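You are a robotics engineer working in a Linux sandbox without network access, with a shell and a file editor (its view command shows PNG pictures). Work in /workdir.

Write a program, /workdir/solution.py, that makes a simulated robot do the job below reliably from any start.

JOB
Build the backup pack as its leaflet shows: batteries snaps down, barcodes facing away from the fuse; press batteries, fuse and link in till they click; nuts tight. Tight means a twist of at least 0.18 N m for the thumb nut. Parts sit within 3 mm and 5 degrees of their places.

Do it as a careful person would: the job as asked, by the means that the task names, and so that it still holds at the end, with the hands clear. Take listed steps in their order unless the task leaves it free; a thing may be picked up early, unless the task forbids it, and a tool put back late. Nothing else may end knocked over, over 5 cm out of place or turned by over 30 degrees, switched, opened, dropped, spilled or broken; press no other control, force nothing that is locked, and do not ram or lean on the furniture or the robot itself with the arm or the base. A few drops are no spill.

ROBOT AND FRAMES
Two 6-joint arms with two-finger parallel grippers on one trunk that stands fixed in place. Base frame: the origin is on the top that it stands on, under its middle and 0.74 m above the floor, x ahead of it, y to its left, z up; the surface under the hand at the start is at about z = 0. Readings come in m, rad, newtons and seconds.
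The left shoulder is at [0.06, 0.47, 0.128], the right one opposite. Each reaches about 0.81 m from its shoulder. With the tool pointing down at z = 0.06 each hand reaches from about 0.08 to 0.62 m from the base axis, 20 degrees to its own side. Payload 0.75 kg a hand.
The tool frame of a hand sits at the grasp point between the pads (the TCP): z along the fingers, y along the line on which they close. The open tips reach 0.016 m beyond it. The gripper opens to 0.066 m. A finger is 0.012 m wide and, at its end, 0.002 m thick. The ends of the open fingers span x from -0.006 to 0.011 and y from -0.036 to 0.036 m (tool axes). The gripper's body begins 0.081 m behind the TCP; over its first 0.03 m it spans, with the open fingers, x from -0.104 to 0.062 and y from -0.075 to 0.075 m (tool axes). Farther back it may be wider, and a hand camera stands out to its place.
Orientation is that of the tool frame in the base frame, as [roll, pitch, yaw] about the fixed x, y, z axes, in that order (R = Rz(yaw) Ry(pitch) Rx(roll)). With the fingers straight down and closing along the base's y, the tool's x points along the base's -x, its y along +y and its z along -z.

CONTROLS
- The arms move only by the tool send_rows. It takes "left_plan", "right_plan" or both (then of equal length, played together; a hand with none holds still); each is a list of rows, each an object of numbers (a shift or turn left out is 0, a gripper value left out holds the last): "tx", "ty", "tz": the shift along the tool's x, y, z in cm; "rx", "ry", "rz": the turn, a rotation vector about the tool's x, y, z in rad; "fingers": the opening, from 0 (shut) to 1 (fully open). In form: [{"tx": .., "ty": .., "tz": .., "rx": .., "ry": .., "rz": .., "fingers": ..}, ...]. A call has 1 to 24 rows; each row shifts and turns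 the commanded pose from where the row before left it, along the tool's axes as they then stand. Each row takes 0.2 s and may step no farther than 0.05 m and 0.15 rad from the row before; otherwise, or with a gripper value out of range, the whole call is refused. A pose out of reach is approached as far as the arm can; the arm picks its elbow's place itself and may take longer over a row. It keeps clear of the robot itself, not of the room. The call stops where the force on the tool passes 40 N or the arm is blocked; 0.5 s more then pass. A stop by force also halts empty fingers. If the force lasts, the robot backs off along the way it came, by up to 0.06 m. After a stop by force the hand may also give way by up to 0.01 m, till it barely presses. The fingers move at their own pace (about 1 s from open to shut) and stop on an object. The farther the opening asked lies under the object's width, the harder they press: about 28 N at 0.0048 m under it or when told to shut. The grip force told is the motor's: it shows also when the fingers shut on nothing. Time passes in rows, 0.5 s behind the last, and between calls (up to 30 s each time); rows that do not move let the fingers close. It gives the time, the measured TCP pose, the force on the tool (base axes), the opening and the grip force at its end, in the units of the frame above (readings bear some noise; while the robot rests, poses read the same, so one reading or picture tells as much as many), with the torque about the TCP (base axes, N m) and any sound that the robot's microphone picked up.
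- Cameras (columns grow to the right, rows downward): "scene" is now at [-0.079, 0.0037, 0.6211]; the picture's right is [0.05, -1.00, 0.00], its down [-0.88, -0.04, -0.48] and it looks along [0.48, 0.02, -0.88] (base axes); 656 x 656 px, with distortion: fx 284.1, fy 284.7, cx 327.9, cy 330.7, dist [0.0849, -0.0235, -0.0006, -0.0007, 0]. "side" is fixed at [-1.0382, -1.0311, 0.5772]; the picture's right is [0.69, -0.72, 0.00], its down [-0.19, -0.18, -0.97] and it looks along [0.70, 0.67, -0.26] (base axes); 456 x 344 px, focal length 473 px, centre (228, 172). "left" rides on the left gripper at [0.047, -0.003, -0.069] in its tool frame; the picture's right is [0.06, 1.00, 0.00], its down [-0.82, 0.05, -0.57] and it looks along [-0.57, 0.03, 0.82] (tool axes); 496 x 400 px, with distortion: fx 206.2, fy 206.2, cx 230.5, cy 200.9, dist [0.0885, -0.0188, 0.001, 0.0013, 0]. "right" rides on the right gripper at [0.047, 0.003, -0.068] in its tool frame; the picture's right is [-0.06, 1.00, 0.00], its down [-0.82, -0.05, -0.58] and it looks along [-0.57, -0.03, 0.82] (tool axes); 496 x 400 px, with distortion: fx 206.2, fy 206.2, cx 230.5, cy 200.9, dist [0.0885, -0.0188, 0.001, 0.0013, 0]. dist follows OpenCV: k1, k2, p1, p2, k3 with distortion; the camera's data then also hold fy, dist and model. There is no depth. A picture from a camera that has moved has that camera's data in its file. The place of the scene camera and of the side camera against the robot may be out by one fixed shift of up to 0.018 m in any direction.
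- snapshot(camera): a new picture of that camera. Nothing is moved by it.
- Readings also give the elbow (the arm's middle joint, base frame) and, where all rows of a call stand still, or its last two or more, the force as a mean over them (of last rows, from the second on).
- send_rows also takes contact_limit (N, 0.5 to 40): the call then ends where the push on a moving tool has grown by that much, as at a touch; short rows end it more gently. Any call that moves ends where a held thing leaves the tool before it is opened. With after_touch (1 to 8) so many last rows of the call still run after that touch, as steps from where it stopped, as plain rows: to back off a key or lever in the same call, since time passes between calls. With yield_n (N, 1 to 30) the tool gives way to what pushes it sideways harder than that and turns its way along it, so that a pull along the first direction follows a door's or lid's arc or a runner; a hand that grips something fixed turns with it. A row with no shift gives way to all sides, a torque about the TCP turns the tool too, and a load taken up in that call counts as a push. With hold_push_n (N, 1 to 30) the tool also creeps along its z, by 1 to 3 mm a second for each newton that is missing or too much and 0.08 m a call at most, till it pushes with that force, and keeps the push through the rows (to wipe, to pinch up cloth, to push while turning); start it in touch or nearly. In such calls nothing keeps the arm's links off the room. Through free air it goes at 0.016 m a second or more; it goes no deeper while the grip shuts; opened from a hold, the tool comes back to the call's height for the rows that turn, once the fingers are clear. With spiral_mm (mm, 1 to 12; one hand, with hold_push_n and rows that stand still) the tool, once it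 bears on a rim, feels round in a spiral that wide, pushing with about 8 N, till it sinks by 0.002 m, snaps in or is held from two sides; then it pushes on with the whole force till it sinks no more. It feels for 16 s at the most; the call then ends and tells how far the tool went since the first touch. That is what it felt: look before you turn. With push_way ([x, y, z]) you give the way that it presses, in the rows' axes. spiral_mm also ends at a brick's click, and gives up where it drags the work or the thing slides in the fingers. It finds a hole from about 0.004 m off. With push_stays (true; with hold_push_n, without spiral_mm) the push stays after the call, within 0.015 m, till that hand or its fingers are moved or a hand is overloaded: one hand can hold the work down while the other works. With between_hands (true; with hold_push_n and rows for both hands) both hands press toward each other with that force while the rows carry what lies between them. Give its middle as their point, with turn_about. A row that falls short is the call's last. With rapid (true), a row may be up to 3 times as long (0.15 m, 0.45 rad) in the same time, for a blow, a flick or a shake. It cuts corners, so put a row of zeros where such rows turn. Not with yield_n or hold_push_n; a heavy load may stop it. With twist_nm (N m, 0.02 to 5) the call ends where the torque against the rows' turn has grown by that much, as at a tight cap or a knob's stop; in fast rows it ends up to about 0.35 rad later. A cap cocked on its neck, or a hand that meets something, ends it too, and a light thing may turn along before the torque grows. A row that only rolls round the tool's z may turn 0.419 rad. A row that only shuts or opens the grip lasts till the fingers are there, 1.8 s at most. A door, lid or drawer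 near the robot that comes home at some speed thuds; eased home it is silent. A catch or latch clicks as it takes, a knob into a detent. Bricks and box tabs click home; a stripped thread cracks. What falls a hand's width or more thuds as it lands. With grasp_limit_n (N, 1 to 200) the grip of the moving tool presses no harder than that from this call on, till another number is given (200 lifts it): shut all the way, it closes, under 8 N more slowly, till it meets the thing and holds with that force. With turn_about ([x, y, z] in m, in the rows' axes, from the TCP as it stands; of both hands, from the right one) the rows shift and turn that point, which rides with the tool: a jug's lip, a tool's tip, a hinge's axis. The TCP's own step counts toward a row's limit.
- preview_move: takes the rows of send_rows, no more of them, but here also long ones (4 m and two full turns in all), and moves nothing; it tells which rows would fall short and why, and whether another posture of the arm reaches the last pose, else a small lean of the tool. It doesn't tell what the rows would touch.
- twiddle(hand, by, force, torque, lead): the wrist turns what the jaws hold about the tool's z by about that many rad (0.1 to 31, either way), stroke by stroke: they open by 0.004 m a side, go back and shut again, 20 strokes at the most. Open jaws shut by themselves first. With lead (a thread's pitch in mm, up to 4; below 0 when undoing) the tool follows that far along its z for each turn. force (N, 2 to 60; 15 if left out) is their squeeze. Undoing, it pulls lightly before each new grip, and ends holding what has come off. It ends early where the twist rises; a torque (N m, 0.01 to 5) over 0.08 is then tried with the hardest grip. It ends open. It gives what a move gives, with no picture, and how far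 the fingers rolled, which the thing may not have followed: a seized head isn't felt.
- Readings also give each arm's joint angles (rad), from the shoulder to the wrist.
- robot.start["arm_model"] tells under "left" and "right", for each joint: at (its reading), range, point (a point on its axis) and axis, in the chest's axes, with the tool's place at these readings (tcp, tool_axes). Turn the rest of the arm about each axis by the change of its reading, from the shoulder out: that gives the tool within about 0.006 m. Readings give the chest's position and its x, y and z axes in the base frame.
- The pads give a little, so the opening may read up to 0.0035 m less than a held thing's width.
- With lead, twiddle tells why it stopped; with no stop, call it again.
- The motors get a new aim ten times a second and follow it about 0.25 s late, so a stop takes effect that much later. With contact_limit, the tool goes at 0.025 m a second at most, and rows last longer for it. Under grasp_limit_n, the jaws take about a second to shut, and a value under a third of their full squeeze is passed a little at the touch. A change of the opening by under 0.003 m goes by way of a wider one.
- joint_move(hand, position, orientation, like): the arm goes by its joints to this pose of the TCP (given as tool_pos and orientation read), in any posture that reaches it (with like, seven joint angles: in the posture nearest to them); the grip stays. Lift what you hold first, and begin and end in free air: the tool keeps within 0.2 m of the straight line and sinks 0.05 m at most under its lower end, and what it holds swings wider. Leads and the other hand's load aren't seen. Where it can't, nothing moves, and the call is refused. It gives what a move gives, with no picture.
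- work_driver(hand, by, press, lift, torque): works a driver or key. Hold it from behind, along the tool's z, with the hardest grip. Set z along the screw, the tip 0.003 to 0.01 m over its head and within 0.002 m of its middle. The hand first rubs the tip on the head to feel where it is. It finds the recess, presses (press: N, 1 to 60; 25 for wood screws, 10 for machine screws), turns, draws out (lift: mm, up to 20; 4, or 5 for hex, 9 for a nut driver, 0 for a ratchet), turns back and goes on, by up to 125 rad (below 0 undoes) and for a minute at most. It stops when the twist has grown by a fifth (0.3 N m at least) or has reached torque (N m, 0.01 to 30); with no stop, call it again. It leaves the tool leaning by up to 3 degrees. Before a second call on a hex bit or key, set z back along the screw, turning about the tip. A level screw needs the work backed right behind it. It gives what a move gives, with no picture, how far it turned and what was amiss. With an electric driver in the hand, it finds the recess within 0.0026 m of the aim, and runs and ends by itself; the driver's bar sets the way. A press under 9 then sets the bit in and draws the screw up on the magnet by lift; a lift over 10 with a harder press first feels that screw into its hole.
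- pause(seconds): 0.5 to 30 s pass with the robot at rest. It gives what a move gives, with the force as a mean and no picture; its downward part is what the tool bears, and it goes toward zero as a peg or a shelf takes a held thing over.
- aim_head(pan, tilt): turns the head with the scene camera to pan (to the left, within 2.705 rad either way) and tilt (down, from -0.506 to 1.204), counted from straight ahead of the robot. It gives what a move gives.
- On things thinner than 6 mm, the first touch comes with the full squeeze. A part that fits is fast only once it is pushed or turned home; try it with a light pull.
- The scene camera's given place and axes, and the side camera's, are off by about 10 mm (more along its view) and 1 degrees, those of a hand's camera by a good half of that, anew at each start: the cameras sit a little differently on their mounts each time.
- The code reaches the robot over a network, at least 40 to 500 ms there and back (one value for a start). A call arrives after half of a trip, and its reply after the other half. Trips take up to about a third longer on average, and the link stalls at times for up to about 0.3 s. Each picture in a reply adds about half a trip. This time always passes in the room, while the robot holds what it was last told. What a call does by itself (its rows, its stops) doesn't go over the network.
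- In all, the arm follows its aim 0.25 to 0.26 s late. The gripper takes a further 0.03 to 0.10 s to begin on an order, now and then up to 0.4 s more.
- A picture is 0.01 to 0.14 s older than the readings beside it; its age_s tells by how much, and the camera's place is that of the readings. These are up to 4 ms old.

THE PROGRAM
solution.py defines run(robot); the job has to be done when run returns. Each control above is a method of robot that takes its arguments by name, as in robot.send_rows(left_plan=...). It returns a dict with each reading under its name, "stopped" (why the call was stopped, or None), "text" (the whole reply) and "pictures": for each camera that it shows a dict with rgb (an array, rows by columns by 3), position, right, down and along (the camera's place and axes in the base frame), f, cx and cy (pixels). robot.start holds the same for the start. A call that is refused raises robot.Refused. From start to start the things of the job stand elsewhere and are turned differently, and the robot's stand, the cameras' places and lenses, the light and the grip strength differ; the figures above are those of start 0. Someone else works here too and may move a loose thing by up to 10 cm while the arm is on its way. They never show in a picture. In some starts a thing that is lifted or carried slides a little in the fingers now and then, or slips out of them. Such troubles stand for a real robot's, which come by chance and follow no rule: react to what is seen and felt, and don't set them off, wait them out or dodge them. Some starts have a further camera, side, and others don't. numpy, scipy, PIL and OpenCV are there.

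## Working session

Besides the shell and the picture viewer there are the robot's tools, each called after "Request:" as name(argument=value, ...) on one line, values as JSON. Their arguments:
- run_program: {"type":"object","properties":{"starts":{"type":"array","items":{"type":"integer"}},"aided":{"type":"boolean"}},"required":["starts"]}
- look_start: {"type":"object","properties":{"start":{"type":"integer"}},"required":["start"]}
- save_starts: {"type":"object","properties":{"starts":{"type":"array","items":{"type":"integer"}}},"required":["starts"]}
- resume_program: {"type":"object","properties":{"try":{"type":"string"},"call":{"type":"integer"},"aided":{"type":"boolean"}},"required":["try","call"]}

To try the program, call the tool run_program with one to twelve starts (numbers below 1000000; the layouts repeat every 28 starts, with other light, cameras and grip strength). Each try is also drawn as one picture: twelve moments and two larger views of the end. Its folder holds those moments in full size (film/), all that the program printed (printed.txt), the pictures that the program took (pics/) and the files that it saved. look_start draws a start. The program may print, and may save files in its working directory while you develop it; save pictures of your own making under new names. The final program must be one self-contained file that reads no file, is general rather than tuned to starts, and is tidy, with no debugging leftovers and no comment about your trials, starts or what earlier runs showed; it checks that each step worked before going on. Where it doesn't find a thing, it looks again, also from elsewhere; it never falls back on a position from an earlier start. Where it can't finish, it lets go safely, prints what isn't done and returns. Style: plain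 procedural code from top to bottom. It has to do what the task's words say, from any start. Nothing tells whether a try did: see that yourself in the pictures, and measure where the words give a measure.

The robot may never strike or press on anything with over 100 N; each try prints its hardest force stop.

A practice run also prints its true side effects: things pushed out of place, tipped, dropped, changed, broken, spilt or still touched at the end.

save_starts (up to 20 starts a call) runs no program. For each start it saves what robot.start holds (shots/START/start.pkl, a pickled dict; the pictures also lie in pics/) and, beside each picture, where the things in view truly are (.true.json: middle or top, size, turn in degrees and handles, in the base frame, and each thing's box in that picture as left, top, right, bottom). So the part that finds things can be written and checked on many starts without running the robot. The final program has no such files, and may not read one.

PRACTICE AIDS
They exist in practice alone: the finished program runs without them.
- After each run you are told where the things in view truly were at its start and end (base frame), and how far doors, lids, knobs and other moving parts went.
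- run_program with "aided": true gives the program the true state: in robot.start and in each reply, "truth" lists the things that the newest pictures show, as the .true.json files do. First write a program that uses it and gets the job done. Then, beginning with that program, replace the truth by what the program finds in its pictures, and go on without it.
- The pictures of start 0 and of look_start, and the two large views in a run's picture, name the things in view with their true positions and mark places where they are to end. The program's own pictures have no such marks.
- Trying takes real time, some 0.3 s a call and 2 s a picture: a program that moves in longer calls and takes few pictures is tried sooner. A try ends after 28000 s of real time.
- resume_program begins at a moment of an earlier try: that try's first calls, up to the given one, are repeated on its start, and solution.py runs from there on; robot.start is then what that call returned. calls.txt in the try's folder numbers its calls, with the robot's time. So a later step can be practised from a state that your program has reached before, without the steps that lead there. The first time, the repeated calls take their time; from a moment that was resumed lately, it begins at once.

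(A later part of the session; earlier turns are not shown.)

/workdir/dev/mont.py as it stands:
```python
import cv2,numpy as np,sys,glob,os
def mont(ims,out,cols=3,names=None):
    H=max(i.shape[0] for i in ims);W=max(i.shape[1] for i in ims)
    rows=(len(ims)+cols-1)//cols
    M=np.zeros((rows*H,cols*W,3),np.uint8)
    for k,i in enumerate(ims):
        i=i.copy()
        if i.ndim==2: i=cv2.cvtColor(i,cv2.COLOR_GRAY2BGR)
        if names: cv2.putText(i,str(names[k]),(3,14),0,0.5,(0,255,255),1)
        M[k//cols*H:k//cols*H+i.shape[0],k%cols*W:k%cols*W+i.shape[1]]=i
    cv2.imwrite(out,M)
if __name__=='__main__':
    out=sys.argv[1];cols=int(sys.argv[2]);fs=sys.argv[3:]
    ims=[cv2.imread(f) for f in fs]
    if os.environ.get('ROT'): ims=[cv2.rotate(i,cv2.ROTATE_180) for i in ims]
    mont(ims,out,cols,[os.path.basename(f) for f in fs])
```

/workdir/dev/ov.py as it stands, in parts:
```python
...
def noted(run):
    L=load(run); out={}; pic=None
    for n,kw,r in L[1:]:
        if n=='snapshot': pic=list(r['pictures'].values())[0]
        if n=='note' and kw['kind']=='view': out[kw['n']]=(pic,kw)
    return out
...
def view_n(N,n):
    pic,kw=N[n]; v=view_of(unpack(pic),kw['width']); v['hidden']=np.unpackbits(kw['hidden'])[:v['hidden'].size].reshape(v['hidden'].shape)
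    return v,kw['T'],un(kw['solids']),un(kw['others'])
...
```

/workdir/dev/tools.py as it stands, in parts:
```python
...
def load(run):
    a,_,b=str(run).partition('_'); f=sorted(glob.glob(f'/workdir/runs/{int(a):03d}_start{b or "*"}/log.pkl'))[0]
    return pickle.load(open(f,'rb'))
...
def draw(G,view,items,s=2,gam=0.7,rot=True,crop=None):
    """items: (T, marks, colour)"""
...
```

```bash
cd /workdir; for s in 26 27 7 12; do echo "=== $s"; awk '/CHECKPOINT relay/{f=1} f' runs/020_start$s/log.txt | grep -E "entered|stroke|TROUBLE|held|CHECK|>" | cut -c1-230 | head -34; done
```

```text
=== 26
 183  295.6  CHECKPOINT relay
 191  309.6 [085] held nut 0.881 29 [-1.82 -0.3   2.06  0.05 -0.6   0.05]
 193  313.6  entered nut [ 0.47 -0.62  8.6  -0.14 -0.01 -0.05] [-0.8 -1.2 11.1] TRUE [0.175, -0.045, 0.093] yaw -4.0 tilt 0 foot 10.4
 196  316.2 [087] held nut 0.884 30 [-0.12 -0.05  0.06  0.01  0.11  0.01]
 198  320.1  entered nut [-0.1  -0.18  8.67  0.01  0.03  0.07] [ 0.5 -1.8 11.5] TRUE [0.175, -0.046, 0.093] yaw -4.0 tilt 0 foot 10.4
 201  322.8 [089] held nut 0.879 29 [-0.05 -0.02  0.05  0.01  0.14  0.01]
 203  326.6  entered nut [ 1.08 -0.43  8.76 -0.02 -0.    0.16] [-0.2 -1.3 11.7] TRUE [0.174, -0.046, 0.093] yaw -4.0 tilt 0 foot 10.4
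 206  329.2 [091] held nut 0.885 30 [ 0.09 -0.01  0.27  0.    0.28 -0.  ]
 208  333.5  entered nut [-0.26 -0.6   8.51  0.07  0.07 -0.1 ] [ 0.7 -1.6  8.9] TRUE [0.176, -0.046, 0.092] yaw -13.0 tilt 1 foot 10.4
 211  336.2 [093] held nut 0.885 30 [-0.06 -0.01 -0.03  0.01  0.04  0.  ]
 213  340.2  entered nut [-0.23 -1.05  8.42 -0.27  0.07  0.25] [-0.3 -1.6 10.7] TRUE [0.176, -0.045, 0.092] yaw -13.0 tilt 3 foot 9.4
 216  342.9 [095] held nut 0.881 29 [ 0.01 -0.01 -0.1   0.    0.01 -0.  ]
 218  347.0  entered nut [0.13 0.13 4.6  0.21 0.28 0.01] [0.9 0.1 2.3] TRUE [0.176, -0.046, 0.089] yaw -29.0 tilt 15 foot 3.4
 221  350.6  stroke True 1.484 1.484 [-0.87  0.87  6.46] 24.6 [-0.03, -0.03, 0.03] [([0.177, -0.045, 0.09], -114.0)]
 226  361.2  stroke True 7.162 5.678 [-0.17  0.87  5.96] 24.8 [-0.04, 0.0, 0.05] [([0.178, -0.047, 0.088], -65.0)]
 231  371.6  stroke True 12.838 5.677 [-0.37  0.57  5.66] 24.7 [-0.08, 0.0, 0.08] [([0.178, -0.047, 0.087], -21.0)]
 236  382.1  stroke True 18.518 5.68 [-0.17  0.77  5.26] 24.6 [0.03, -0.03, 0.07] [([0.178, -0.047, 0.086], 25.0)]
 241  392.9  stroke True 24.205 5.687 [-0.47  2.07  4.76] 24.7 [-0.03, -0.06, 0.06] [([0.178, -0.047, 0.085], 70.0)]
 246  403.2  stroke True 29.891 5.686 [0.03 0.67 4.46] 24.5 [-0.03, -0.02, 0.03] [([0.178, -0.047, 0.084], 114.0)]
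 251  413.5  stroke True 35.571 5.68 [-0.07  0.67  3.56] 24.5 [-0.07, -0.04, 0.05] [([0.178, -0.047, 0.083], 160.0)]
 256  423.9   > send_rows stopped in row 14 (right hand): the torque grew by the amount asked; the commanded pose is now the measured one ['stopped in row 14 (right hand): the torque grew by the amount asked; the commanded pose is
 256  423.9  stroke False 40.891 5.32 [-2.47  5.47  3.56] 24.7 [0.05, 0.0, -0.15] [([0.178, -0.047, 0.082], -128.0)]
 265  437.3   > send_rows stopped in row 7 (right hand): the torque grew by the amount asked; the commanded pose is now the measured one ['stopped in row 7 (right hand): the torque grew by the amount asked; the commanded pose is n
 265  437.3  stroke False 41.175 0.284 [-1.38  0.48  2.46] 24.1 [0.0, 0.03, -0.12] [([0.178, -0.047, 0.082], -130.0)]
 274  448.9   > send_rows stopped in row 7 (right hand): the torque grew by the amount asked; the commanded pose is now the measured one ['stopped in row 7 (right hand): the torque grew by the amount asked; the commanded pose is n
 274  448.9  stroke False 41.472 0.297 [-1.86  0.61  2.08] 24.2 [-0.13, 0.07, -0.15] [([0.178, -0.047, 0.082], -131.0)]
 279  456.0  CHECKPOINT nut1
 287  469.1 [105] held nut 0.945 32 [-1.88 -0.02  2.35  0.01 -0.71  0.  ]
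 289  471.0 [107] held nut 0.95 32 [-0.13  0.    0.12 -0.    0.08 -0.  ]
 291  474.8  entered nut [ 1.71  0.56  8.83  0.08 -0.45 -0.14] [-0.7  2.8 11.8] TRUE [0.186, 0.115, 0.092] yaw -28.0 tilt 1 foot 10.4
 294  477.5 [109] held nut 0.938 30 [ 0.3  -0.02  0.06  0.01  0.27  0.  ]
 296  481.3  entered nut [1.09 0.75 8.37 0.01 0.02 0.05] [ 0.   3.  11.8] TRUE [0.186, 0.116, 0.092] yaw -28.0 tilt 1 foot 9.4
 299  483.9 [111] held nut 0.941 30 [ 0.06  0.   -0.08 -0.    0.06 -0.  ]
 301  487.7  entered nut [ 0.87  0.92  8.45  0.26 -0.13  0.03] [-1.   2.2 12.3] TRUE [0.187, 0.116, 0.092] yaw -28.0 tilt 2 foot 9.4
=== 27
 165  252.6  CHECKPOINT relay
 173  266.3 [072] held nut 0.84 30 [-1.67 -0.24  2.49  0.06 -0.69  0.05]
 175  268.5 [074] held nut 0.853 30 [-0.2  -0.03  0.16  0.01  0.06  0.01]
 178  273.5  entered nut [-0.85 -0.54  8.57 -0.01 -0.03  0.1 ] [-2.4 -2.5 12.2] TRUE [0.208, -0.085, 0.092] yaw 13.0 tilt 1 foot 10.4
 181  276.3 [076] held nut 0.855 30 [-0.15 -0.03  0.11  0.01  0.1   0.01]
 183  280.8  entered nut [-1.45 -0.34  8.93 -0.19  0.31 -0.17] [-1.5 -2.  11.1] TRUE [0.209, -0.085, 0.092] yaw 12.0 tilt 1 foot 10.4
 186  283.5 [078] held nut 0.85 30 [-0.09 -0.02  0.08  0.01  0.14  0.01]
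 190  289.6  entered nut [-1.2   0.81  8.56  0.04  0.15  0.16] [-0.6 -3.5 11. ] TRUE [0.209, -0.086, 0.092] yaw 13.0 tilt 1 foot 10.4
 193  292.5 [080] held nut 0.853 30 [-0.06 -0.01  0.07  0.01  0.15  0.  ]
 196  297.9  entered nut [-1.35  0.92  8.64 -0.1   0.22 -0.03] [-2.1 -3.3 12.1] TRUE [0.209, -0.087, 0.092] yaw 12.0 tilt 1 foot 10.4
 199  300.7 [082] held nut 0.851 30 [-0.03  0.    0.01  0.01  0.14 -0.  ]
 204  308.0  entered nut [-1.58  0.47  8.85 -0.27  0.31 -0.3 ] [-1.  -1.7 11.5] TRUE [0.209, -0.086, 0.092] yaw 12.0 tilt 1 foot 9.4
 207  310.7 [084] held nut 0.846 30 [-0.05  0.    0.02  0.    0.15  0.  ]
 212  318.2  entered nut [-1.54  0.87  8.73 -0.2   0.34 -0.17] [-0.5 -2.7 10.6] TRUE [0.209, -0.086, 0.092] yaw 12.0 tilt 1 foot 9.4
 213  319.5  TROUBLE the nut does not go into its place
 213  319.5  CHECKPOINT trouble
=== 7
 173  257.3  CHECKPOINT relay
 181  271.0 [078] held nut 0.883 31 [-2.4  -0.1   1.97  0.02 -0.71  0.02]
 183  273.4 [080] held nut 0.913 32 [-0.21 -0.02  0.13  0.01  0.18  0.01]
 185  275.8 [082] held nut 0.888 31 [-0.07 -0.02  0.07  0.01  0.21  0.01]
 190  282.1  entered nut [ 0.4   1.14  7.66  0.26 -0.15  0.01] [ 0.  -3.2 12.2] TRUE [0.164, -0.098, 0.092] yaw -1.0 tilt 0 foot 10.4
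 193  285.5  stroke True 1.443 1.443 [-3.29 -0.84  9.25] 26.4 [-0.05, 0.02, 0.0] [([0.165, -0.098, 0.093], -84.0)]
 197  293.0  TROUBLE the nut is not between the fingers
 197  293.0  CHECKPOINT trouble
=== 12
 190  346.4  CHECKPOINT relay
 198  361.9 [080] held nut 0.804 28 [-1.34 -0.18  2.47  0.03 -0.33  0.04]
 201  367.9  entered nut [ 1.22 -0.79  7.68 -0.46 -0.02 -0.09] [-2.2 -1.5  7. ] TRUE [0.187, -0.062, 0.092] yaw -10.0 tilt 10 foot 7.4
 204  371.9  stroke True 1.553 1.553 [-4.41  2.29  9.14] 25.8 [-0.01, -0.04, 0.02] [([0.187, -0.061, 0.092], -101.0)]
 207  377.7   > send_rows None ['heard: thud']
 208  380.7  TROUBLE the nut is not between the fingers
 208  380.7  CHECKPOINT trouble
```

```bash
cd /workdir; cat dev/ov.py dev/rd.py dev/prep.py dev/b3.py dev/tools.py; cat shots/0/pics/*scene*.true.json | head -c 3500
```

```text
"""ov.py run n1 n2 ... : overlays into tmp/m.png"""
import sys,os; sys.path.insert(0,'/workdir/dev')
from tools import *
exec(src('a','b','c','d','e'))
def noted(run):
    L=load(run); out={}; pic=None
    for n,kw,r in L[1:]:
        if n=='snapshot': pic=list(r['pictures'].values())[0]
        if n=='note' and kw['kind']=='view': out[kw['n']]=(pic,kw)
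    return out
def un(x): return pickle.loads(x) if isinstance(x,bytes) else x
def view_n(N,n):
    pic,kw=N[n]; v=view_of(unpack(pic),kw['width']); v['hidden']=np.unpackbits(kw['hidden'])[:v['hidden'].size].reshape(v['hidden'].shape)
    return v,kw['T'],un(kw['solids']),un(kw['others'])
if __name__=='__main__':
    N=noted(sys.argv[1]); ims=[]; s=float(os.environ.get('S',1.3)); crop=eval(os.environ.get('CROP','None'))
    for a in sys.argv[2:]:
        items=[]
        for n,c in zip(a.split('+'),[(0,255,0),(255,0,255),(0,255,255),(255,255,0)]):
            v,T,so,ot=view_n(N,int(n))
            if T is not None and not os.environ.get('RAW'): items.append((T,outline(v,T,so,placed(inv(T),ot)),c))
        v['hidden'][:]=0
        ims.append(draw(globals(),v,items,s=s,rot=v['width'] is not None,crop=crop))
    mont(ims,'/workdir/tmp/m.png',int(os.environ.get('C',min(len(ims),2 if len(ims)==4 else 3))),sys.argv[2:])
"""rd.py run first last [hand]: readings"""
import sys; sys.path.insert(0,'/workdir/dev')
from tools import *
L=load(sys.argv[1]); k=0; h=(sys.argv[4:] or ['left'])[0]
for n,kw,r in L[1:]:
    if n=='note': continue
    k+=1
    if int(sys.argv[2])<=k<=int(sys.argv[3]) and h+'_tool_pos' in r: print(k,n,r['clock'],r[h+'_tool_pos'],r[h+'_orientation'],'w',r[h+'_grip_width'],r[h+'_grasp_force'],r[h+'_contact_force'], len(kw.get(h+'_plan',[])), r.get('heard') or '', (r.get('stopped') or '')[:90])
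from tools import *
exec(src('a','b','d','e'))
def tool(r,h):
    T=np.eye(4);T[:3,:3]=Rot.from_euler('xyz',r[h+'_orientation']).as_matrix();T[:3,3]=r[h+'_tool_pos'];return T
def dataset(run):
    L=load(run);s=L[0][2];V=views(run);M={}
    for h in('left','right'):
        v0=view_of(unpack(s['pictures'][h]),s[h+'_grip_width'])
        vs=[v0]+[view_of(v[2],v[3][h+'_grip_width']) for v in V if v[0]=='fingers' and v[1]==h and v[3][h+'_grip_width']>0.01]
        M[h],q=fit_mount(vs,inv(tool(s,h))@v0['camera'])
    out=[]
    for tag,h,p,r,note in V:
        if h=='scene':continue
        v=view_of(p,r[h+'_grip_width']);hide_fingers(v,M[h]);v.update(tag=tag,h=h,tool=tool(r,h),mount=M[h],r=r,run=run);out.append(v)
    truth=s.get('truth');truth=truth['things'] if isinstance(truth,dict) else truth
    return out,truth
def tpose(t): return pose((t['centre'][0],t['centre'][1],0),(0,0,t['yaw']*DEG))
def bundle(views,model,P,free,iters=6,reach=(6,4,3,2,2,2),sig=spread(20,20,20,6,6,6),psig=3):
    P0=dict(P)
    def pts(sol,m,T):
        allp=[s['points'] for s in sol];off=np.r_[0,np.cumsum([len(a) for a in allp])];allp=np.concatenate(allp);e=np.array([s['edge'] for s in sol])
        a=allp[off[m['owner']]+m['ends'][:,0]];b=allp[off[m['owner']]+m['ends'][:,1]]
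        return a+m['share'][:,None]*(b-a)+e[m['owner']][:,None]*m['out']
    for it,rc in enumerate(reach):
        sol=model(P);dsol=[model(dict(P,**{k:P[k]+0.01})) for k in free];n=len(free);A=np.zeros((n,n));b=np.zeros(n);Q=[]
        for v in views:
            v['T'],q,c=fit(v,v['T'],sol,sig,reaches=(rc,rc),others=v.get('others',()));Q.append(q);T=v['T']
            m=outline(v,T,sol,placed(inv(T),v.get('others',())))
            if len(m['points'])<10:continue
            J,mi,tr=edge_equations(v,T,m,rc);px,nn=in_picture(v,T,m)
            JP=np.stack([np.sum((project(v,carry(T,pts(d,m,T)))-px)*nn,1)/0.01 for d in dsol],1)
            w=tr/(1+(mi/(0.35*rc))**2)**2/1.5**2
            H=J.T@(J*w[:,None])+np.diag(1/sig**2);B=JP.T@(J*w[:,None]);r=J.T@(w*mi)
            A+=JP.T@(JP*w[:,None])-B@np.linalg.solve(H,B.T);b+=JP.T@(w*mi)-B@np.linalg.solve(H,r)
        A+=np.eye(n)/psig**2;b+=np.array([P0[k]-P[k] for k in free])/psig**2
        d=np.linalg.solve(A,b)
        for k,x in zip(free,d):P[k]+=x
    print(' '.join(f'{k}={P[k]:.2f}±{s:.2f}' for k,s in zip(free,np.sqrt(np.diag(np.linalg.inv(A))))),'| q',np.round([min(Q),np.mean(Q)],2))
    return P
from prep import *
def mbat(P):
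    S=[box(0,0,200,140,0,8,'board')]
    for y in(35,-20):
        for x in(-60,0,60):
            S+=[box(x,y,P['hw'],P['hd'],8,P['hh'],'dark',0.1),box(x,y,P['bw'],P['bd'],8,P['bh'],'teal',P['be'])]
    return S
Pb=dict(hw=35,hd=26,hh=22,bw=26.5,bd=17,bh=56.5,be=2)
def mcl(P):
    S=[box(0,0,200,140,0,8,'board')]
    S+=[box(0,33,P['pw'],P['pd'],16,P['pt'],'light',P['pe']),box(0,P['hy'],P['hw'],P['hd'],P['pt'],39,'dark',P['he'])]
    S+=[box(-70,-32,P['sw'],P['sd'],8,P['sh'],'dark',0.1),box(-70,-32,P['fw'],P['fd'],P['sh'],P['fh'],'yellow',P['fe'])]
    S+=[drum(-18,-32,P['kd'],8,P['kh'],'dark',0.1),drum(-18,-32,P['ld'],P['kh'],P['lh'],'red',P['le'])]
    S+=[drum(x,-32,P['nd'],8,P['nh'],'yellow',P['ne']) for x in(P['n1'],P['n2'])]
    return S
Pc=dict(pw=192,pd=54,pt=20,pe=0.5,hy=33,hw=56,hd=14,he=2,sw=35,sd=19,sh=18,fw=32,fd=14,fh=42,fe=1.5,kd=23,kh=20,ld=22,lh=45,le=2,nd=27,nh=23,ne=1,n1=30,n2=77)
if __name__=='__main__':
  ims=[]
  for tag,name,model,P in(('bat','battery board',mbat,Pb),('clamp','clamp board',mcl,Pc)):
    V=[]
    for run in('5_4','5_5'):
        D,tr=dataset(run)
        t=[t for t in tr if t['name']==name] or [dict(centre=[0.152,-0.249],yaw=-95)]
        B=tpose(t[0])
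        for v in D:
            if v['tag']==tag:
                v['T0']=inv(v['tool']@v['mount'])@B
                v['T'],q,c=search(v,v['T0'],model(P),spread(15,15,15,4,4,4));V.append(v)
    P=bundle(V,model,P,[k for k in P if k not in('bh',)],reach=(5,4,4,3,3,2,2))
    for v in V:
        B=inv(v['T'])@inv(v['mount']); B0=inv(v['T0'])@inv(v['mount'])
        if v['run']=='5_4':print(v['run'],v['h'][0],np.round(B0[:3,3]*1000),'true-read',np.round((B[:3,3]-B0[:3,3])*1000,1),np.round(turn_of(B@inv(B0))/DEG,2))
    ims+=[draw(globals(),v,[(v['T'],outline(v,v['T'],model(P)),(0,255,0))],2.2,crop=(60,0,420,240)) for v in ((V[14],V[16],V[20]) if tag=='bat' else (V[2],V[3],V[6]))]
    pickle.dump((V,P),open(f'../tmp/V{tag}.pkl','wb'))
  mont(ims,'../tmp/a.png',2)
import pickle,numpy as np,cv2,glob,sys
sys.path.insert(0,'/workdir/dev')
from mont import mont
from scipy.spatial.transform import Rotation as Rot
np.set_printoptions(precision=4,suppress=True,linewidth=200)
def load(run):
    a,_,b=str(run).partition('_'); f=sorted(glob.glob(f'/workdir/runs/{int(a):03d}_start{b or "*"}/log.pkl'))[0]
    return pickle.load(open(f,'rb'))
def unpack(p):
    p=dict(p); p['rgb']=cv2.imdecode(p.pop('png'),1); return p
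def views(run):
    """(tag, hand, picture, last reading, note)"""
    L=load(run); out=[]; last=L[0][2]; note={}
    for n,kw,r in L[1:]:
        if n=='note': note=kw
        elif n=='snapshot':
            c=kw['camera']; out.append((note.get('tag'),c,unpack(r['pictures'][c]),last,note))
        elif 'left_tool_pos' in r: last=r
    return out
def bgr(p,g=1.0):
    i=p['rgb'][:,:,::-1].copy()
    return (255*(i/255.)**g).astype(np.uint8)
def src(*names):
    return '\n'.join(open(f).read() for n in names for f in sorted(glob.glob(f'/workdir/src/{n}*.py')))
def draw(G,view,items,s=2,gam=0.7,rot=True,crop=None):
    """items: (T, marks, colour)"""
    i=np.clip(view['rgb'][:,:,::-1]*0.5,0,1)**gam*255
    i[view['hidden']>0]*=[1,0.8,0.8]
    i=cv2.resize(i.astype(np.uint8),None,fx=s,fy=s,interpolation=cv2.INTER_CUBIC)
    for T,m,c in items:
        if len(m['points'])==0: continue
        px=G['project'](view,G['carry'](T,m['points']))
        for u,v in (px+0.5)*s-0.5: cv2.circle(i,(int(round(u*8)),int(round(v*8))),6,c,-1,cv2.LINE_AA,3)
    if crop is not None: i=i[int(crop[1]*s):int(crop[3]*s),int(crop[0]*s):int(crop[2]*s)]
    return cv2.rotate(i,cv2.ROTATE_180) if rot else i
{"time_s": 0.0, "things": [{"name": "backup pack base", "centre": [0.157, 0.02, 0.043], "size": [0.21, 0.14, 0.085], "yaw": -89.0, "tilt": 0, "foot_top_z": [0.0, 0.085], "box": [268, 336, 369, 400]}, {"name": "clamp plate", "centre": [0.167, -0.235, 0.028], "size": [0.192, 0.054, 0.023], "yaw": -88.0, "tilt": 0, "foot_top_z": [0.016, 0.039], "box": [391, 354, 485, 379]}, {"name": "backup battery", "centre": [0.196, 0.346, 0.032], "size": [0.026, 0.017, 0.048], "yaw": -94.0, "tilt": 0, "foot_top_z": [0.008, 0.057], "box": [160, 333, 183, 349]}, {"name": "backup battery", "centre": [0.191, 0.286,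 0.032], "size": [0.026, 0.017, 0.048], "yaw": 86.0, "tilt": 0, "foot_top_z": [0.008, 0.057], "box": [189, 336, 210, 352]}, {"name": "backup battery", "centre": [0.186, 0.226, 0.032], "size": [0.026, 0.017, 0.048], "yaw": -94.0, "tilt": 0, "foot_top_z": [0.008, 0.057], "box": [217, 339, 236, 355]}, {"name": "backup battery", "centre": [0.141, 0.35, 0.032], "size": [0.026, 0.017, 0.048], "yaw": 86.0, "tilt": 0, "foot_top_z": [0.008, 0.057], "box": [150, 356, 174, 372]}, {"name": "backup battery", "centre": [0.136, 0.29, 0.032], "size": [0.026, 0.017, 0.048], "yaw": -94.0, "tilt": 0, "foot_top_z": [0.008, 0.057], "box": [179, 359, 201, 375]}, {"name": "backup battery", "centre": [0.131, 0.23, 0.032], "size": [0.026, 0.017, 0.048], "yaw": -94.0, "tilt": 0, "foot_top_z": [0.008, 0.057], "box": [208, 362, 229, 378]}, {"name": "thumb nut", "centre": [0.103, -0.267, 0.016], "size": [0.027, 0.027, 0.015], "yaw": 92.0, "tilt": 0, "foot_top_z": [0.008, 0.023], "box": [449, 389, 465, 404]}, {"name": "thumb nut", "centre": [0.105, -0.314, 0.016], "size": [0.027, 0.027, 0.015], "yaw": 92.0, "tilt": 0, "foot_top_z": [0.008, 0.023], "box": [472, 390, 489, 404]}, {"name": "fuse carrier", "centre": [0.1, -0.167, 0.025], "size": [0.032, 0.014, 0.034], "yaw": -88.0, "tilt": 0, "foot_top_z": [0.008, 0.042], "box": [401, 389, 419, 399]}, {"name": "link plug", "centre": [0.102, -0.219, 0.027], "size": [0.022, 0.022, 0.037], "yaw": 92.0, "tilt": 0, "foot_top_z": [0.008, 0.045], "box": [428, 387, 444, 401]}, {"name": "backup pack leaflet", "centre": [0.366, -0.003, 0.133], "size": [0.42, 0.193, 0.265], "yaw": -91.0, "tilt": 0, "foot_top_z": [0.0, 0.265], "box": [224, 177, 454, 328]}, {"name": "yellow t-shirt", "centre": [0.315, 0.52, 0.011], "corners": [[0.206, 0.613, 0.014], [0.204, 0.421, 0.01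], [0.428, 0.414, 0.009], [0.427, 0.62, 0.007]], "top_z": 0.032, "own_corners": [[0.435, 0.543, 0.013], [0.433, 0.478, 0.009], [0.347, 0.449, 0.009], [0.348, 0.592, 0.011]], "lies_open": 0.27, "neck": [0.44, 0.522, 0.008], "box": [50, 252, 177, 342]}, {"name": "vacuum head leaflet", "centre": [0.621, 0.02, 0.133], "size": [0.42, 0.193, 0.265], "yaw": -90.0, "tilt": 0, "foot_top_z": [0.0, 0.265], "box": [236, 103, 426, 184]}, {"name": "clamp board", "centre": [0.134, -0.236, 0.009], "size": [0.2, 0.14, 0.017], "yaw": -88.0, "tilt": 0, "foot_top_z": [0.0, 0.017], "box": [387, 353, 494, 418]}]}
```

```bash
cd /workdir; awk '/CHECKPOINT relay/{f=1} f' runs/020_start26/log.txt | head -24 | cut -c1-200; S=1.6 python3 dev/ov.py 20_26 85+86 105+106; cp tmp/m.png tmp/m1.png;  RAW=1 S=1.6 python3 dev/ov.py 20_26 85+86 105+106
```

```text
 183  295.6  CHECKPOINT relay
 185  300.0 [083] sight parts board 0.828 142 [-0.3   1.12 -0.26  0.02  0.09  0.12]
 185  300.0 [084] part nut 0.687 42 [-0.03  0.02  0.   -0.    0.01 -0.02]
 186  301.7  settle [ 0.12 -0.29  0.34  0.19 -0.1  -0.24]
 187  302.9  at grasp [-0.8  -0.75 -0.46  0.19  0.01  0.05] [-0.3  0.5  0.8]
 188  303.9  gripped 26.0 [-0.25  0.33  0.74 -0.1   0.01  0.1 ] [-0.1  0.1  5.4]
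 191  309.6 [085] held nut 0.881 29 [-1.82 -0.3   2.06  0.05 -0.6   0.05]
 191  309.6 [086] sight base 0.915 188 [ 0.81 -1.13 -1.99 -0.37 -0.24  0.36]
 192  311.9  settle [0.41 0.17 2.11 0.08 0.01 0.28]
 193  313.6  entered nut [ 0.47 -0.62  8.6  -0.14 -0.01 -0.05] [-0.8 -1.2 11.1] TRUE [0.175, -0.045, 0.093] yaw -4.0 tilt 0 foot 10.4
 196  316.2 [087] held nut 0.884 30 [-0.12 -0.05  0.06  0.01  0.11  0.01]
 196  316.2 [088] sight base 0.88 204 [ 0.24 -0.07 -0.24 -0.04  0.02 -0.02]
 197  318.5  settle [ 0.5  -0.06  0.03  0.12  0.2  -0.01]
 198  320.1  entered nut [-0.1  -0.18  8.67  0.01  0.03  0.07] [ 0.5 -1.8 11.5] TRUE [0.175, -0.046, 0.093] yaw -4.0 tilt 0 foot 10.4
 201  322.8 [089] held nut 0.879 29 [-0.05 -0.02  0.05  0.01  0.14  0.01]
 201  322.8 [090] sight base 0.875 203 [-0.15 -0.1  -0.15  0.01  0.07  0.08]
 202  325.0  settle [ 0.72 -0.36  0.74 -0.08 -0.06 -0.04]
 203  326.6  entered nut [ 1.08 -0.43  8.76 -0.02 -0.    0.16] [-0.2 -1.3 11.7] TRUE [0.174, -0.046, 0.093] yaw -4.0 tilt 0 foot 10.4
 206  329.2 [091] held nut 0.885 30 [ 0.09 -0.01  0.27  0.    0.28 -0.  ]
 206  329.2 [092] sight base 0.863 203 [ 0.32  0.04  0.17 -0.   -0.02 -0.02]
 207  331.7  settle [ 0.07  0.71 -1.01  0.07  0.22  0.16]
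 208  333.5  entered nut [-0.26 -0.6   8.51  0.07  0.07 -0.1 ] [ 0.7 -1.6  8.9] TRUE [0.176, -0.046, 0.092] yaw -13.0 tilt 1 foot 10.4
 211  336.2 [093] held nut 0.885 30 [-0.06 -0.01 -0.03  0.01  0.04  0.  ]
 211  336.2 [094] sight base 0.875 204 [-0.08  0.07 -0.18  0.07 -0.01 -0.06]
```

View /workdir/tmp/m1.png

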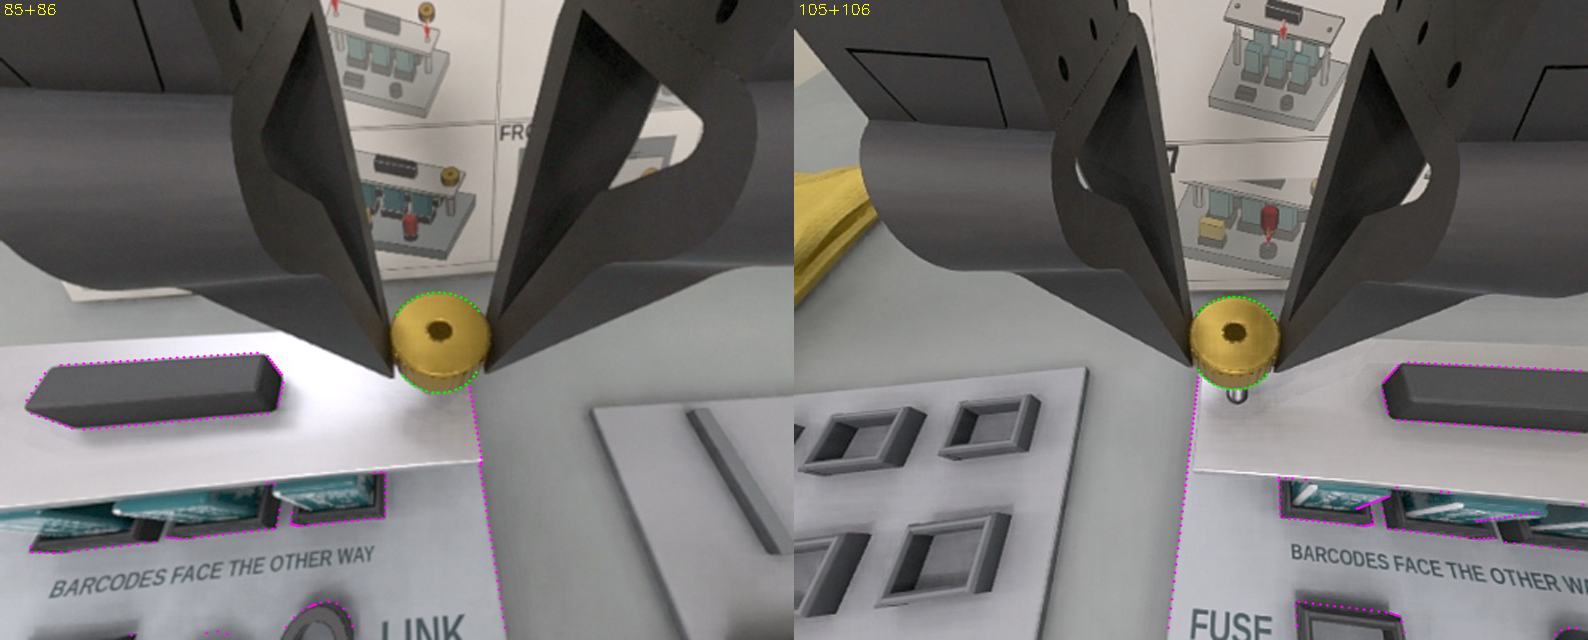

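```bash
cd /workdir; for s in 1 2; do echo "=== $s"; grep -E "CHECK|TROUBLE|SURVEY|END|>|gripped" runs/020_start$s/log.txt | cut -c1-260; done; for s in 5 19; do echo "=== $s"; awk '/CHECKPOINT battery0/{f=1} f' runs/020_start$s/log.txt | cut -c1-250 | head -32; done
```

```text
=== 1
  12   17.3  CHECKPOINT ready
  21   30.6  gripped 25.1 [ 0.7  -0.59  0.03 -0.14  0.07 -0.14] [-1.   0.2  4.7]
  30   48.6   > send_rows None ['heard: snap']
  34   54.0  CHECKPOINT battery1
  40   66.6  gripped 25.2 [ 0.81  0.35 -0.    0.06  0.09  0.14] [ 0.8 -0.7  5.4]
  48   80.2   > send_rows None ['heard: snap']
  52   85.2  CHECKPOINT battery0
  57   94.4  gripped 25.0 [ 1.12 -0.3   0.86 -0.21  0.21 -0.03] [1.4 0.1 4. ]
  59  100.2   > send_rows stopped in row 17 (left hand): the held thing left the tool; the commanded pose is now the measured one ['stopped in row 17 (left hand): the held thing left the tool; the commanded pose is now the measured one']
  59  100.2  TROUBLE the left hand can't get to the base
  59  100.2  CHECKPOINT trouble
  59  100.2  SURVEY left 0.0 [('backup battery', [0.286, 0.172, 0.009], 178.0, 90)]
  71  120.5  END [('backup battery', [0.286, 0.172, 0.009], 178.0, 90)]
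=== 2
  12   16.1  CHECKPOINT ready
  19   28.2  gripped 25.2 [ 0.33 -0.12  0.01  0.04  0.16  0.33] [ 0.4 -0.3  2.3]
  28   45.3   > send_rows None ['heard: snap']
  32   49.9  CHECKPOINT battery1
  38   62.6  gripped 24.8 [0.83 0.12 0.92 0.02 0.2  0.17] [ 0.9 -0.7  3.3]
  48   77.6   > send_rows None ['heard: snap']
  52   82.2  CHECKPOINT battery0
  57   91.2  gripped 25.2 [ 0.42 -0.38 -0.23  0.04  0.25 -0.01] [0.3 0.3 3.9]
  63  103.6   > send_rows None ['heard: snap']
  67  108.4  CHECKPOINT battery2
  74  119.2  gripped 25.1 [-0.77  0.29  0.83 -0.09 -0.02  0.02] [ 0.3 -0.3  3.4]
  76  124.6  TROUBLE the battery has slipped out of the fingers
  76  124.6  CHECKPOINT trouble
  76  124.6  SURVEY left 0.007 [('backup battery', [0.157, 0.005, 0.042], 14.0, 111)]
  78  125.9   > send_rows stopped in row 1 (left hand): the held thing left the tool; the commanded pose is now the measured one ['stopped in row 1 (left hand): the held thing left the tool; the commanded pose is now the measured one']
  88  143.5  END [('backup battery', [0.157, 0.006, 0.042], 5.0, 111)]
=== 5
  55   76.3  CHECKPOINT battery0
  57   80.5 [022] sight battery board 0.691 175 [ 0.32  1.18 -0.31  0.09  0.17  0.06]
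  57   80.5 [023] part battery 0.98 35 [-0.05  0.05 -0.01 -0.01 -0.01  0.35]
  59   82.7 [024] sight battery board 0.684 185 [ 0.11  0.16 -0.04 -0.11 -0.02  0.06]
  59   82.7 [025] part battery 0.987 41 [ 0.04  0.01 -0.01 -0.01 -0.    0.25]
  60   85.0  settle [-1.01  0.41 -1.03  0.07  0.08  0.14]
  61   86.4  at grasp [-1.39 -0.09 -0.1   0.17  0.02 -0.07] [-0.6 -0.6  0.8]
  62   87.5  gripped 16.1 [-1.11  0.44  0.14  0.08  0.13 -0.02] [-0.1 -1.8  4.2]
  65   93.2 [026] held battery 0.968 37 [ 0.12  0.    0.21  0.   -0.13  0.02]
  65   93.2 [027] sight base 0.832 289 [ 0.58 -0.54 -0.32 -0.53 -0.04 -0.43]
  67   95.4 [028] held battery 0.829 30 [-0.44  0.07 -0.22 -0.01  0.17  0.09]
  67   95.4 [029] sight base 0.839 308 [ 0.11  0.11 -0.12 -0.13 -0.08  0.01]
  69   97.5 [030] held battery 0.832 31 [-0.1   0.03 -0.14 -0.02  0.12  0.11]
  69   97.5 [031] sight base 0.83 332 [-0.08  0.08 -0.02 -0.06  0.01 -0.1 ]
  71   99.6 [032] held battery 0.833 31 [ 0.03  0.01  0.04 -0.01 -0.01  0.06]
  71   99.6 [033] sight base 0.838 339 [ 0.15  0.05 -0.03 -0.04 -0.02  0.09]
  73  104.6  settle [ 40.72   9.91 -13.61   0.09  -4.09  -0.99]
  74  107.2  settle [ 39.16  10.03 -12.36   0.08  -4.27  -0.99]
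  75  109.8  settle [37.41 10.18 -8.98  0.13 -4.1  -1.1 ]
  76  112.3  settle [37.2  10.09 -9.19  0.16 -4.04 -0.89]
  77  116.5  entered battery [-25.34  10.17  30.72   0.26  -3.87   1.1 ] [ 4.6  0.2 28.7] TRUE [0.212, -0.003, 0.09] yaw -73.0 tilt 11 foot 42.0
  78  121.0   > send_rows stopped in row 3 (left hand): it sank and bears again, or is held from two sides; the commanded pose is now the measured one ['left hand out of reach, approached as far as the arm can: row 1, 2, 3 (row 1: joint 5 at its end 
  78  121.0  spiral [-37.02  11.92  31.52   0.36  -3.87   0.94] [-1.5  5.4 -1.6]
  83  126.3 [034] held battery 0.322 11 [-1.23 -0.01 -0.82  0.01  0.55 -0.03]
  83  126.3 [035] sight base 0.852 330 [-0.47 -0.08 -0.04  0.02 -0.11  0.05]
  85  128.4 [036] held battery 0.317 11 [-1.23 -0.01 -0.82  0.01  0.55 -0.03]
  85  128.4 [037] sight base 0.863 337 [ 0.01  0.09  0.01 -0.04 -0.08 -0.  ]
  87  130.4 [038] held battery 0.304 10 [-1.41 -0.01 -0.93  0.01  0.62 -0.02]
  87  130.4 [039] sight base 0.833 325 [-0.02 -0.01 -0.02 -0.04  0.   -0.  ]
  89  132.4 [040] held battery 0.291 10 [-1.42 -0.01 -0.94  0.    0.63 -0.01]
  89  132.4 [041] sight base 0.845 329 [-0.02 -0.02 -0.02 -0.09  0.06  0.01]
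  91  136.9  settle [36.63  0.44 -2.05 -0.2  -2.4  -0.18]
=== 19
  55  100.3  CHECKPOINT battery0
  57  104.4 [022] sight battery board 0.625 217 [-1.37  1.67  0.35  0.06  0.22  0.17]
  57  104.4 [023] part battery 0.952 46 [ 0.09  0.05 -0.02 -0.04 -0.16 -0.39]
  58  107.5  settle [-0.13  0.24 -0.22 -0.2  -0.05 -0.55]
  59  109.2  at grasp [ 0.05  0.46  0.58 -0.3   0.07  0.08] [-0.4 -0.3  0.8]
  60  110.5  gripped 25.1 [-0.56  0.61  0.88 -0.01  0.3   0.19] [ 0.7 -1.4  4.4]
  62  116.6   > send_rows stopped in row 19 (left hand): the force on the tool passed its limit at 45 N (the readings are from after the stop); the commanded pose is now the measured one ['stops so far: 1, the hardest at 45 N', 'stopped in row 19 (le
  62  116.6  TROUBLE the left hand can't get to the base
  62  116.6  CHECKPOINT trouble
  62  116.6  SURVEY left 0.025 [('backup battery', [0.261, -0.001, 0.08], -88.0, 15), ('backup battery', [0.259, -0.024, 0.049], -97.0, 8)]
  63  116.6 [024] survey0
```

```bash
cd /workdir; for s in 1 2 5 7 12 19 26 27; do echo "=== $s"; grep -E "held " runs/020_start$s/log.txt | awk '{for(i=1;i<=NF;i++) printf "%s ",$i; print ""}' | python3 -c "
import sys,re
last=-9
for l in sys.stdin:
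    if 'held' not in l or '>' in l: continue
    v=[float(x) for x in l.split('[')[2].strip(' ]\n').split()]
    n=int(l.split()[0])
    if max(abs(v[0]),abs(v[2]))>0.9 or abs(v[4])>1.5: print(n,l.split()[4],l.split()[5],v[0],v[2],v[4],end=' | ')
print()"; done
```

```text
=== 1

=== 2
60 battery 0.858 0.64 7.25 -1.5 | 
=== 5
83 battery 0.322 -1.23 -0.82 0.55 | 85 battery 0.317 -1.23 -0.82 0.55 | 87 battery 0.304 -1.41 -0.93 0.62 | 89 battery 0.291 -1.42 -0.94 0.63 | 101 battery 0.674 -1.87 5.27 9.28 | 
=== 7
25 battery 0.843 -0.01 -0.02 -1.92 | 96 battery 0.668 -0.86 1.1 -4.86 | 147 plate 0.813 -1.32 1.7 -1.45 | 166 nut 0.922 -1.08 1.76 -8.88 | 181 nut 0.883 -2.4 1.97 -0.71 | 
=== 12
53 battery 0.875 0.1 3.33 -2.61 | 89 battery 0.845 -0.28 0.16 -1.7 | 97 battery 0.75 -0.91 1.48 -4.75 | 129 battery 0.989 1.3 10.11 2.57 | 162 plate 0.82 -1.36 1.55 -1.22 | 198 nut 0.804 -1.34 2.47 -0.33 | 
=== 19

=== 26
25 battery 0.832 -1.15 -0.55 -1.96 | 62 battery 0.899 -1.04 -0.25 -1.92 | 84 battery 0.807 0.25 0.69 -2.11 | 89 battery 0.728 -1.33 1.59 -6.64 | 140 plate 0.85 -1.62 1.83 -0.86 | 150 plate 0.732 -0.53 -0.43 1.57 | 176 nut 0.925 -0.84 2.53 -9.48 | 191 nut 0.881 -1.82 2.06 -0.6 | 287 nut 0.945 -1.88 2.35 -0.71 | 
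=== 27
86 battery 0.641 -1.46 1.46 -6.26 | 101 battery 0.723 -1.3 1.45 -5.15 | 138 plate 0.869 -0.4 1.64 -0.88 | 173 nut 0.84 -1.67 2.49 -0.69 | 
```

```bash
cd /workdir; python3 - <<'E'
import sys; sys.path.insert(0,'dev')
from tools import *
L=load('20_5'); s=L[0][2]
print([j['range'] for j in s['arm_model']['left']['joints']] if 'joints' in s['arm_model']['left'] else s['arm_model']['left'])
k=0
for n,kw,r in L[1:]:
    if n=='note': continue
    k+=1
    if k in(61,64,66,73,78): print(k,r['left_tool_pos'],r['left_orientation'],r['left_joint angles']); 
    if k==78: print(r['text'][:700])
L=load('20_19');k=0
for n,kw,r in L[1:]:
    if n=='note': continue
    k+=1
    if k in(61,62): print(k,r['left_tool_pos'],r['left_orientation'],r['left_joint angles'],r['left_contact_force']); 
E
cat dev/k1.py | head -40; grep -n "preview" dev/*.py | cut -c1-220 | head
```

```text
{'at': [0.32952, 0.1042, 0.0, 1.47725, -0.00035, 1.58336, 0.3269], 'range': [[-3.05433, 3.05433], [-1.81514, 1.22173], [0.0, 0.0], [0.03491, 3.10669], [-3.05433, 3.05433], [-1.8326, 2.19911], [-3.05433, 3.05433]], 'point': [[0.06, 0.47, -0.048], [0.06, 0.47, 0.0], [0.06, 0.47, 0.0], [0.1456, 0.4407, 0.2922], [0.3348, 0.376, 0.2901], [0.4294, 0.3437, 0.289], [0.4271, 0.3445, 0.1843]], 'axis': [[0.0, 0.0, -1.0], [0.3236, 0.9462, 0.0], [0.0, 0.0, 0.0], [0.3236, 0.9462, 0.0], [-0.9461, 0.3236, 0.0107], [0.3236, 0.9462, 0.0004], [0.0219, -0.0079, 0.9997]], 'slides': [False, False, False, False, False, False, False], 'tcp': [0.4251, 0.3452, 0.0893], 'tool_axes': [[-0.9998, 0.0017, 0.0211], [0.0019, 1.0, 0.0079], [-0.0211, 0.0079, -0.9997]]}
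61 [0.1884, 0.3366, 0.0551] [-3.131, -0.434, 1.648] [1.007, -0.098, 0.0, 2.382, -0.199, 1.258, -0.384]
64 [0.2133, -0.0057, 0.1145] [3.14, -0.412, 1.888] [1.258, 1.021, 0.0, 0.337, 0.0, 2.197, 0.005]
66 [0.215, -0.0114, 0.1134] [-3.131, -0.386, 1.868] [1.258, 1.059, 0.0, 0.258, 0.005, 2.211, -0.012]
73 [0.2169, -0.0159, 0.1122] [-3.124, -0.361, 1.878] [1.253, 1.073, 0.0, 0.225, 0.017, 2.203, 0.0]
78 [0.2161, -0.0067, 0.1008] [-3.124, -0.365, 1.878] [1.25, 0.911, 0.0, 0.583, 0.014, 2.012, -0.009]
clock: 121.0
left_tool_pos: [0.2161, -0.0067, 0.1008]
left_orientation: [-3.124, -0.365, 1.878]
left_contact_force: [-1.5, 5.4, -1.6]
left_mean force: [5.47, -2.83, 26.77]
left_moment: [-0.04, -0.03, 0.04]
left_grip_width: 0.0159
left_grasp_force: 32.6
left_joint angles: [1.25, 0.911, 0.0, 0.583, 0.014, 2.012, -0.009]
left_elbow: [0.1458, 0.211, 0.266]
left hand out of reach, approached as far as the arm can: row 1, 2, 3 (row 1: joint 5 at its end (1 is at the shoulder); short by 0.0 m and 0.0 rad)
right_tool_pos: [0.2526, -0.3299, 0.1662]
right_orientation: [-3.136, 0.0, 3.138]
right_contact_force: [0.7, 0.3, 0.2]
right_mean force: [0.03, -0.03, 0.03]
right_moment: [-0.01, 0.01, -0.05]
righ
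61 [0.1917, 0.3632, 0.0741] [-3.142, 0.026, -3.051] [0.703, -0.52, 0.0, 2.592, -0.021, 1.051, 0.803] [-0.2, 0.2, -1.7]
62 [0.2651, -0.0047, 0.0971] [3.067, 0.03, -3.061] [1.182, 0.661, 0.0, 1.018, -0.051, 1.525, 1.267] [3.4, -6.7, 0.6]
from tools import *
from scipy.optimize import least_squares
def R(a,t): return Rot.from_euler(a,t).as_matrix()
def fk(h,q):
    s=1 if h=='right' else -1
    M=R('z',s*q[0])@R('y',q[1]); p=np.array([0.06,-s*0.47,0.128])+M@[0.05955,0,0.3]
    M=M@R('y',q[2]-np.pi/2); p=p+M@[0.3,0,0]
    M=M@R('x',s*q[3])@R('y',q[4]); p=p+M@[0.1997,0,0]
    return p,M@R('x',s*q[5])@R('y',np.pi/2)
def ik(h,p,M,q0):
    def f(q):
        a,b=fk(h,q); return np.r_[a-p,Rot.from_matrix(b@M.T).as_rotvec()*.3]
    return least_squares(f,q0).x
L=load(int(sys.argv[1])); last=None; pc={}
for n,kw,r in L[1:]:
    if n=='send_rows': last=r
    if n=='note' and kw['tag']!='fingers':
        h=kw['h']; q=np.delete(last[h+'_joint angles'],2); c=ik(h,kw['p'],kw['R'],q)
        print(h[0],'dc',np.round((c-pc.get(h,c))*1000).astype(int),'\terr',np.round((q-c)*1000).astype(int),'\t',np.round((last[h+'_tool_pos']-kw['p'])*1000,1),last[h+'_contact_force']); pc[h]=c
dev/x10.py:22:    r=robot.preview_move(right_plan=[dict(rz=0.3)]*10); log({k:v for k,v in r.items() if k!='truth'})
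dev/x5.py:10:        t=robot._r.preview_move(**{arm['hand']+'_plan':rows})['text']
```

```bash
cd /workdir; tail -12 runs/020_start1/log.txt | cut -c1-150;  tail -12 runs/020_start2/log.txt | cut -c1-150; python3 - <<'E'
import sys; sys.path.insert(0,'dev')
from ov import *
ims=[]
for run in ('20_1','20_2'):
    N=noted(run); ks=sorted(N)[-3:]
    for k in ks:
        v,T,so,ot=view_n(N,k); v['hidden'][:]=0; ims.append(draw(globals(),v,[],s=1.1))
mont(ims,'tmp/m.png',3)
E
```

```text
  55   91.3  settle [-0.08  0.49  0.36  0.02  0.22 -0.39]
  56   93.0  at grasp [ 0.83 -0.61  0.06 -0.1   0.38  0.03] [-0.2 -0.1  0.9]
  57   94.4  gripped 25.0 [ 1.12 -0.3   0.86 -0.21  0.21 -0.03] [1.4 0.1 4. ]
  59  100.2   > send_rows stopped in row 17 (left hand): the held thing left the tool; the commanded pose is now the measured one ['stopped in row 17 
  59  100.2  TROUBLE the left hand can't get to the base
  59  100.2  CHECKPOINT trouble
  59  100.2  SURVEY left 0.0 [('backup battery', [0.286, 0.172, 0.009], 178.0, 90)]
  60  100.2 [024] survey0
  65  106.8 [025] sight base 0.861 385 [ 0.83 -0.11 -0.26 -0.02  0.18  0.36]
  67  110.9 [026] sight base 0.877 419 [-0.98 -0.65 -0.01 -0.12  0.02  0.02]
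  69  116.5 [027] sight base 0.884 492 [ 0.84  0.73 -0.18  0.14 -0.15 -0.03]
  71  120.5  END [('backup battery', [0.286, 0.172, 0.009], 178.0, 90)]
  72  116.5  settle [-0.71  0.88  0.23 -0.09 -0.13 -0.09]
  73  118.1  at grasp [-1.19  0.13  0.53 -0.09 -0.13 -0.15] [-0.6 -0.2  1.1]
  74  119.2  gripped 25.1 [-0.77  0.29  0.83 -0.09 -0.02  0.02] [ 0.3 -0.3  3.4]
  76  124.6  TROUBLE the battery has slipped out of the fingers
  76  124.6  CHECKPOINT trouble
  76  124.6  SURVEY left 0.007 [('backup battery', [0.157, 0.005, 0.042], 14.0, 111)]
  77  124.6 [033] survey0
  78  125.9   > send_rows stopped in row 1 (left hand): the held thing left the tool; the commanded pose is now the measured one ['stopped in row 1 (l
  82  130.4 [034] sight base 0.818 475 [-0.16 -0.41 -0.12  0.28  0.    0.02]
  84  134.3 [035] sight base 0.788 379 [-0.12  0.04  0.34 -0.05  0.15 -0.02]
  86  139.8 [036] sight base 0.824 434 [ 0.54 -0.05 -0.02 -0.17 -0.12  0.08]
  88  143.5  END [('backup battery', [0.157, 0.006, 0.042], 5.0, 111)]
```

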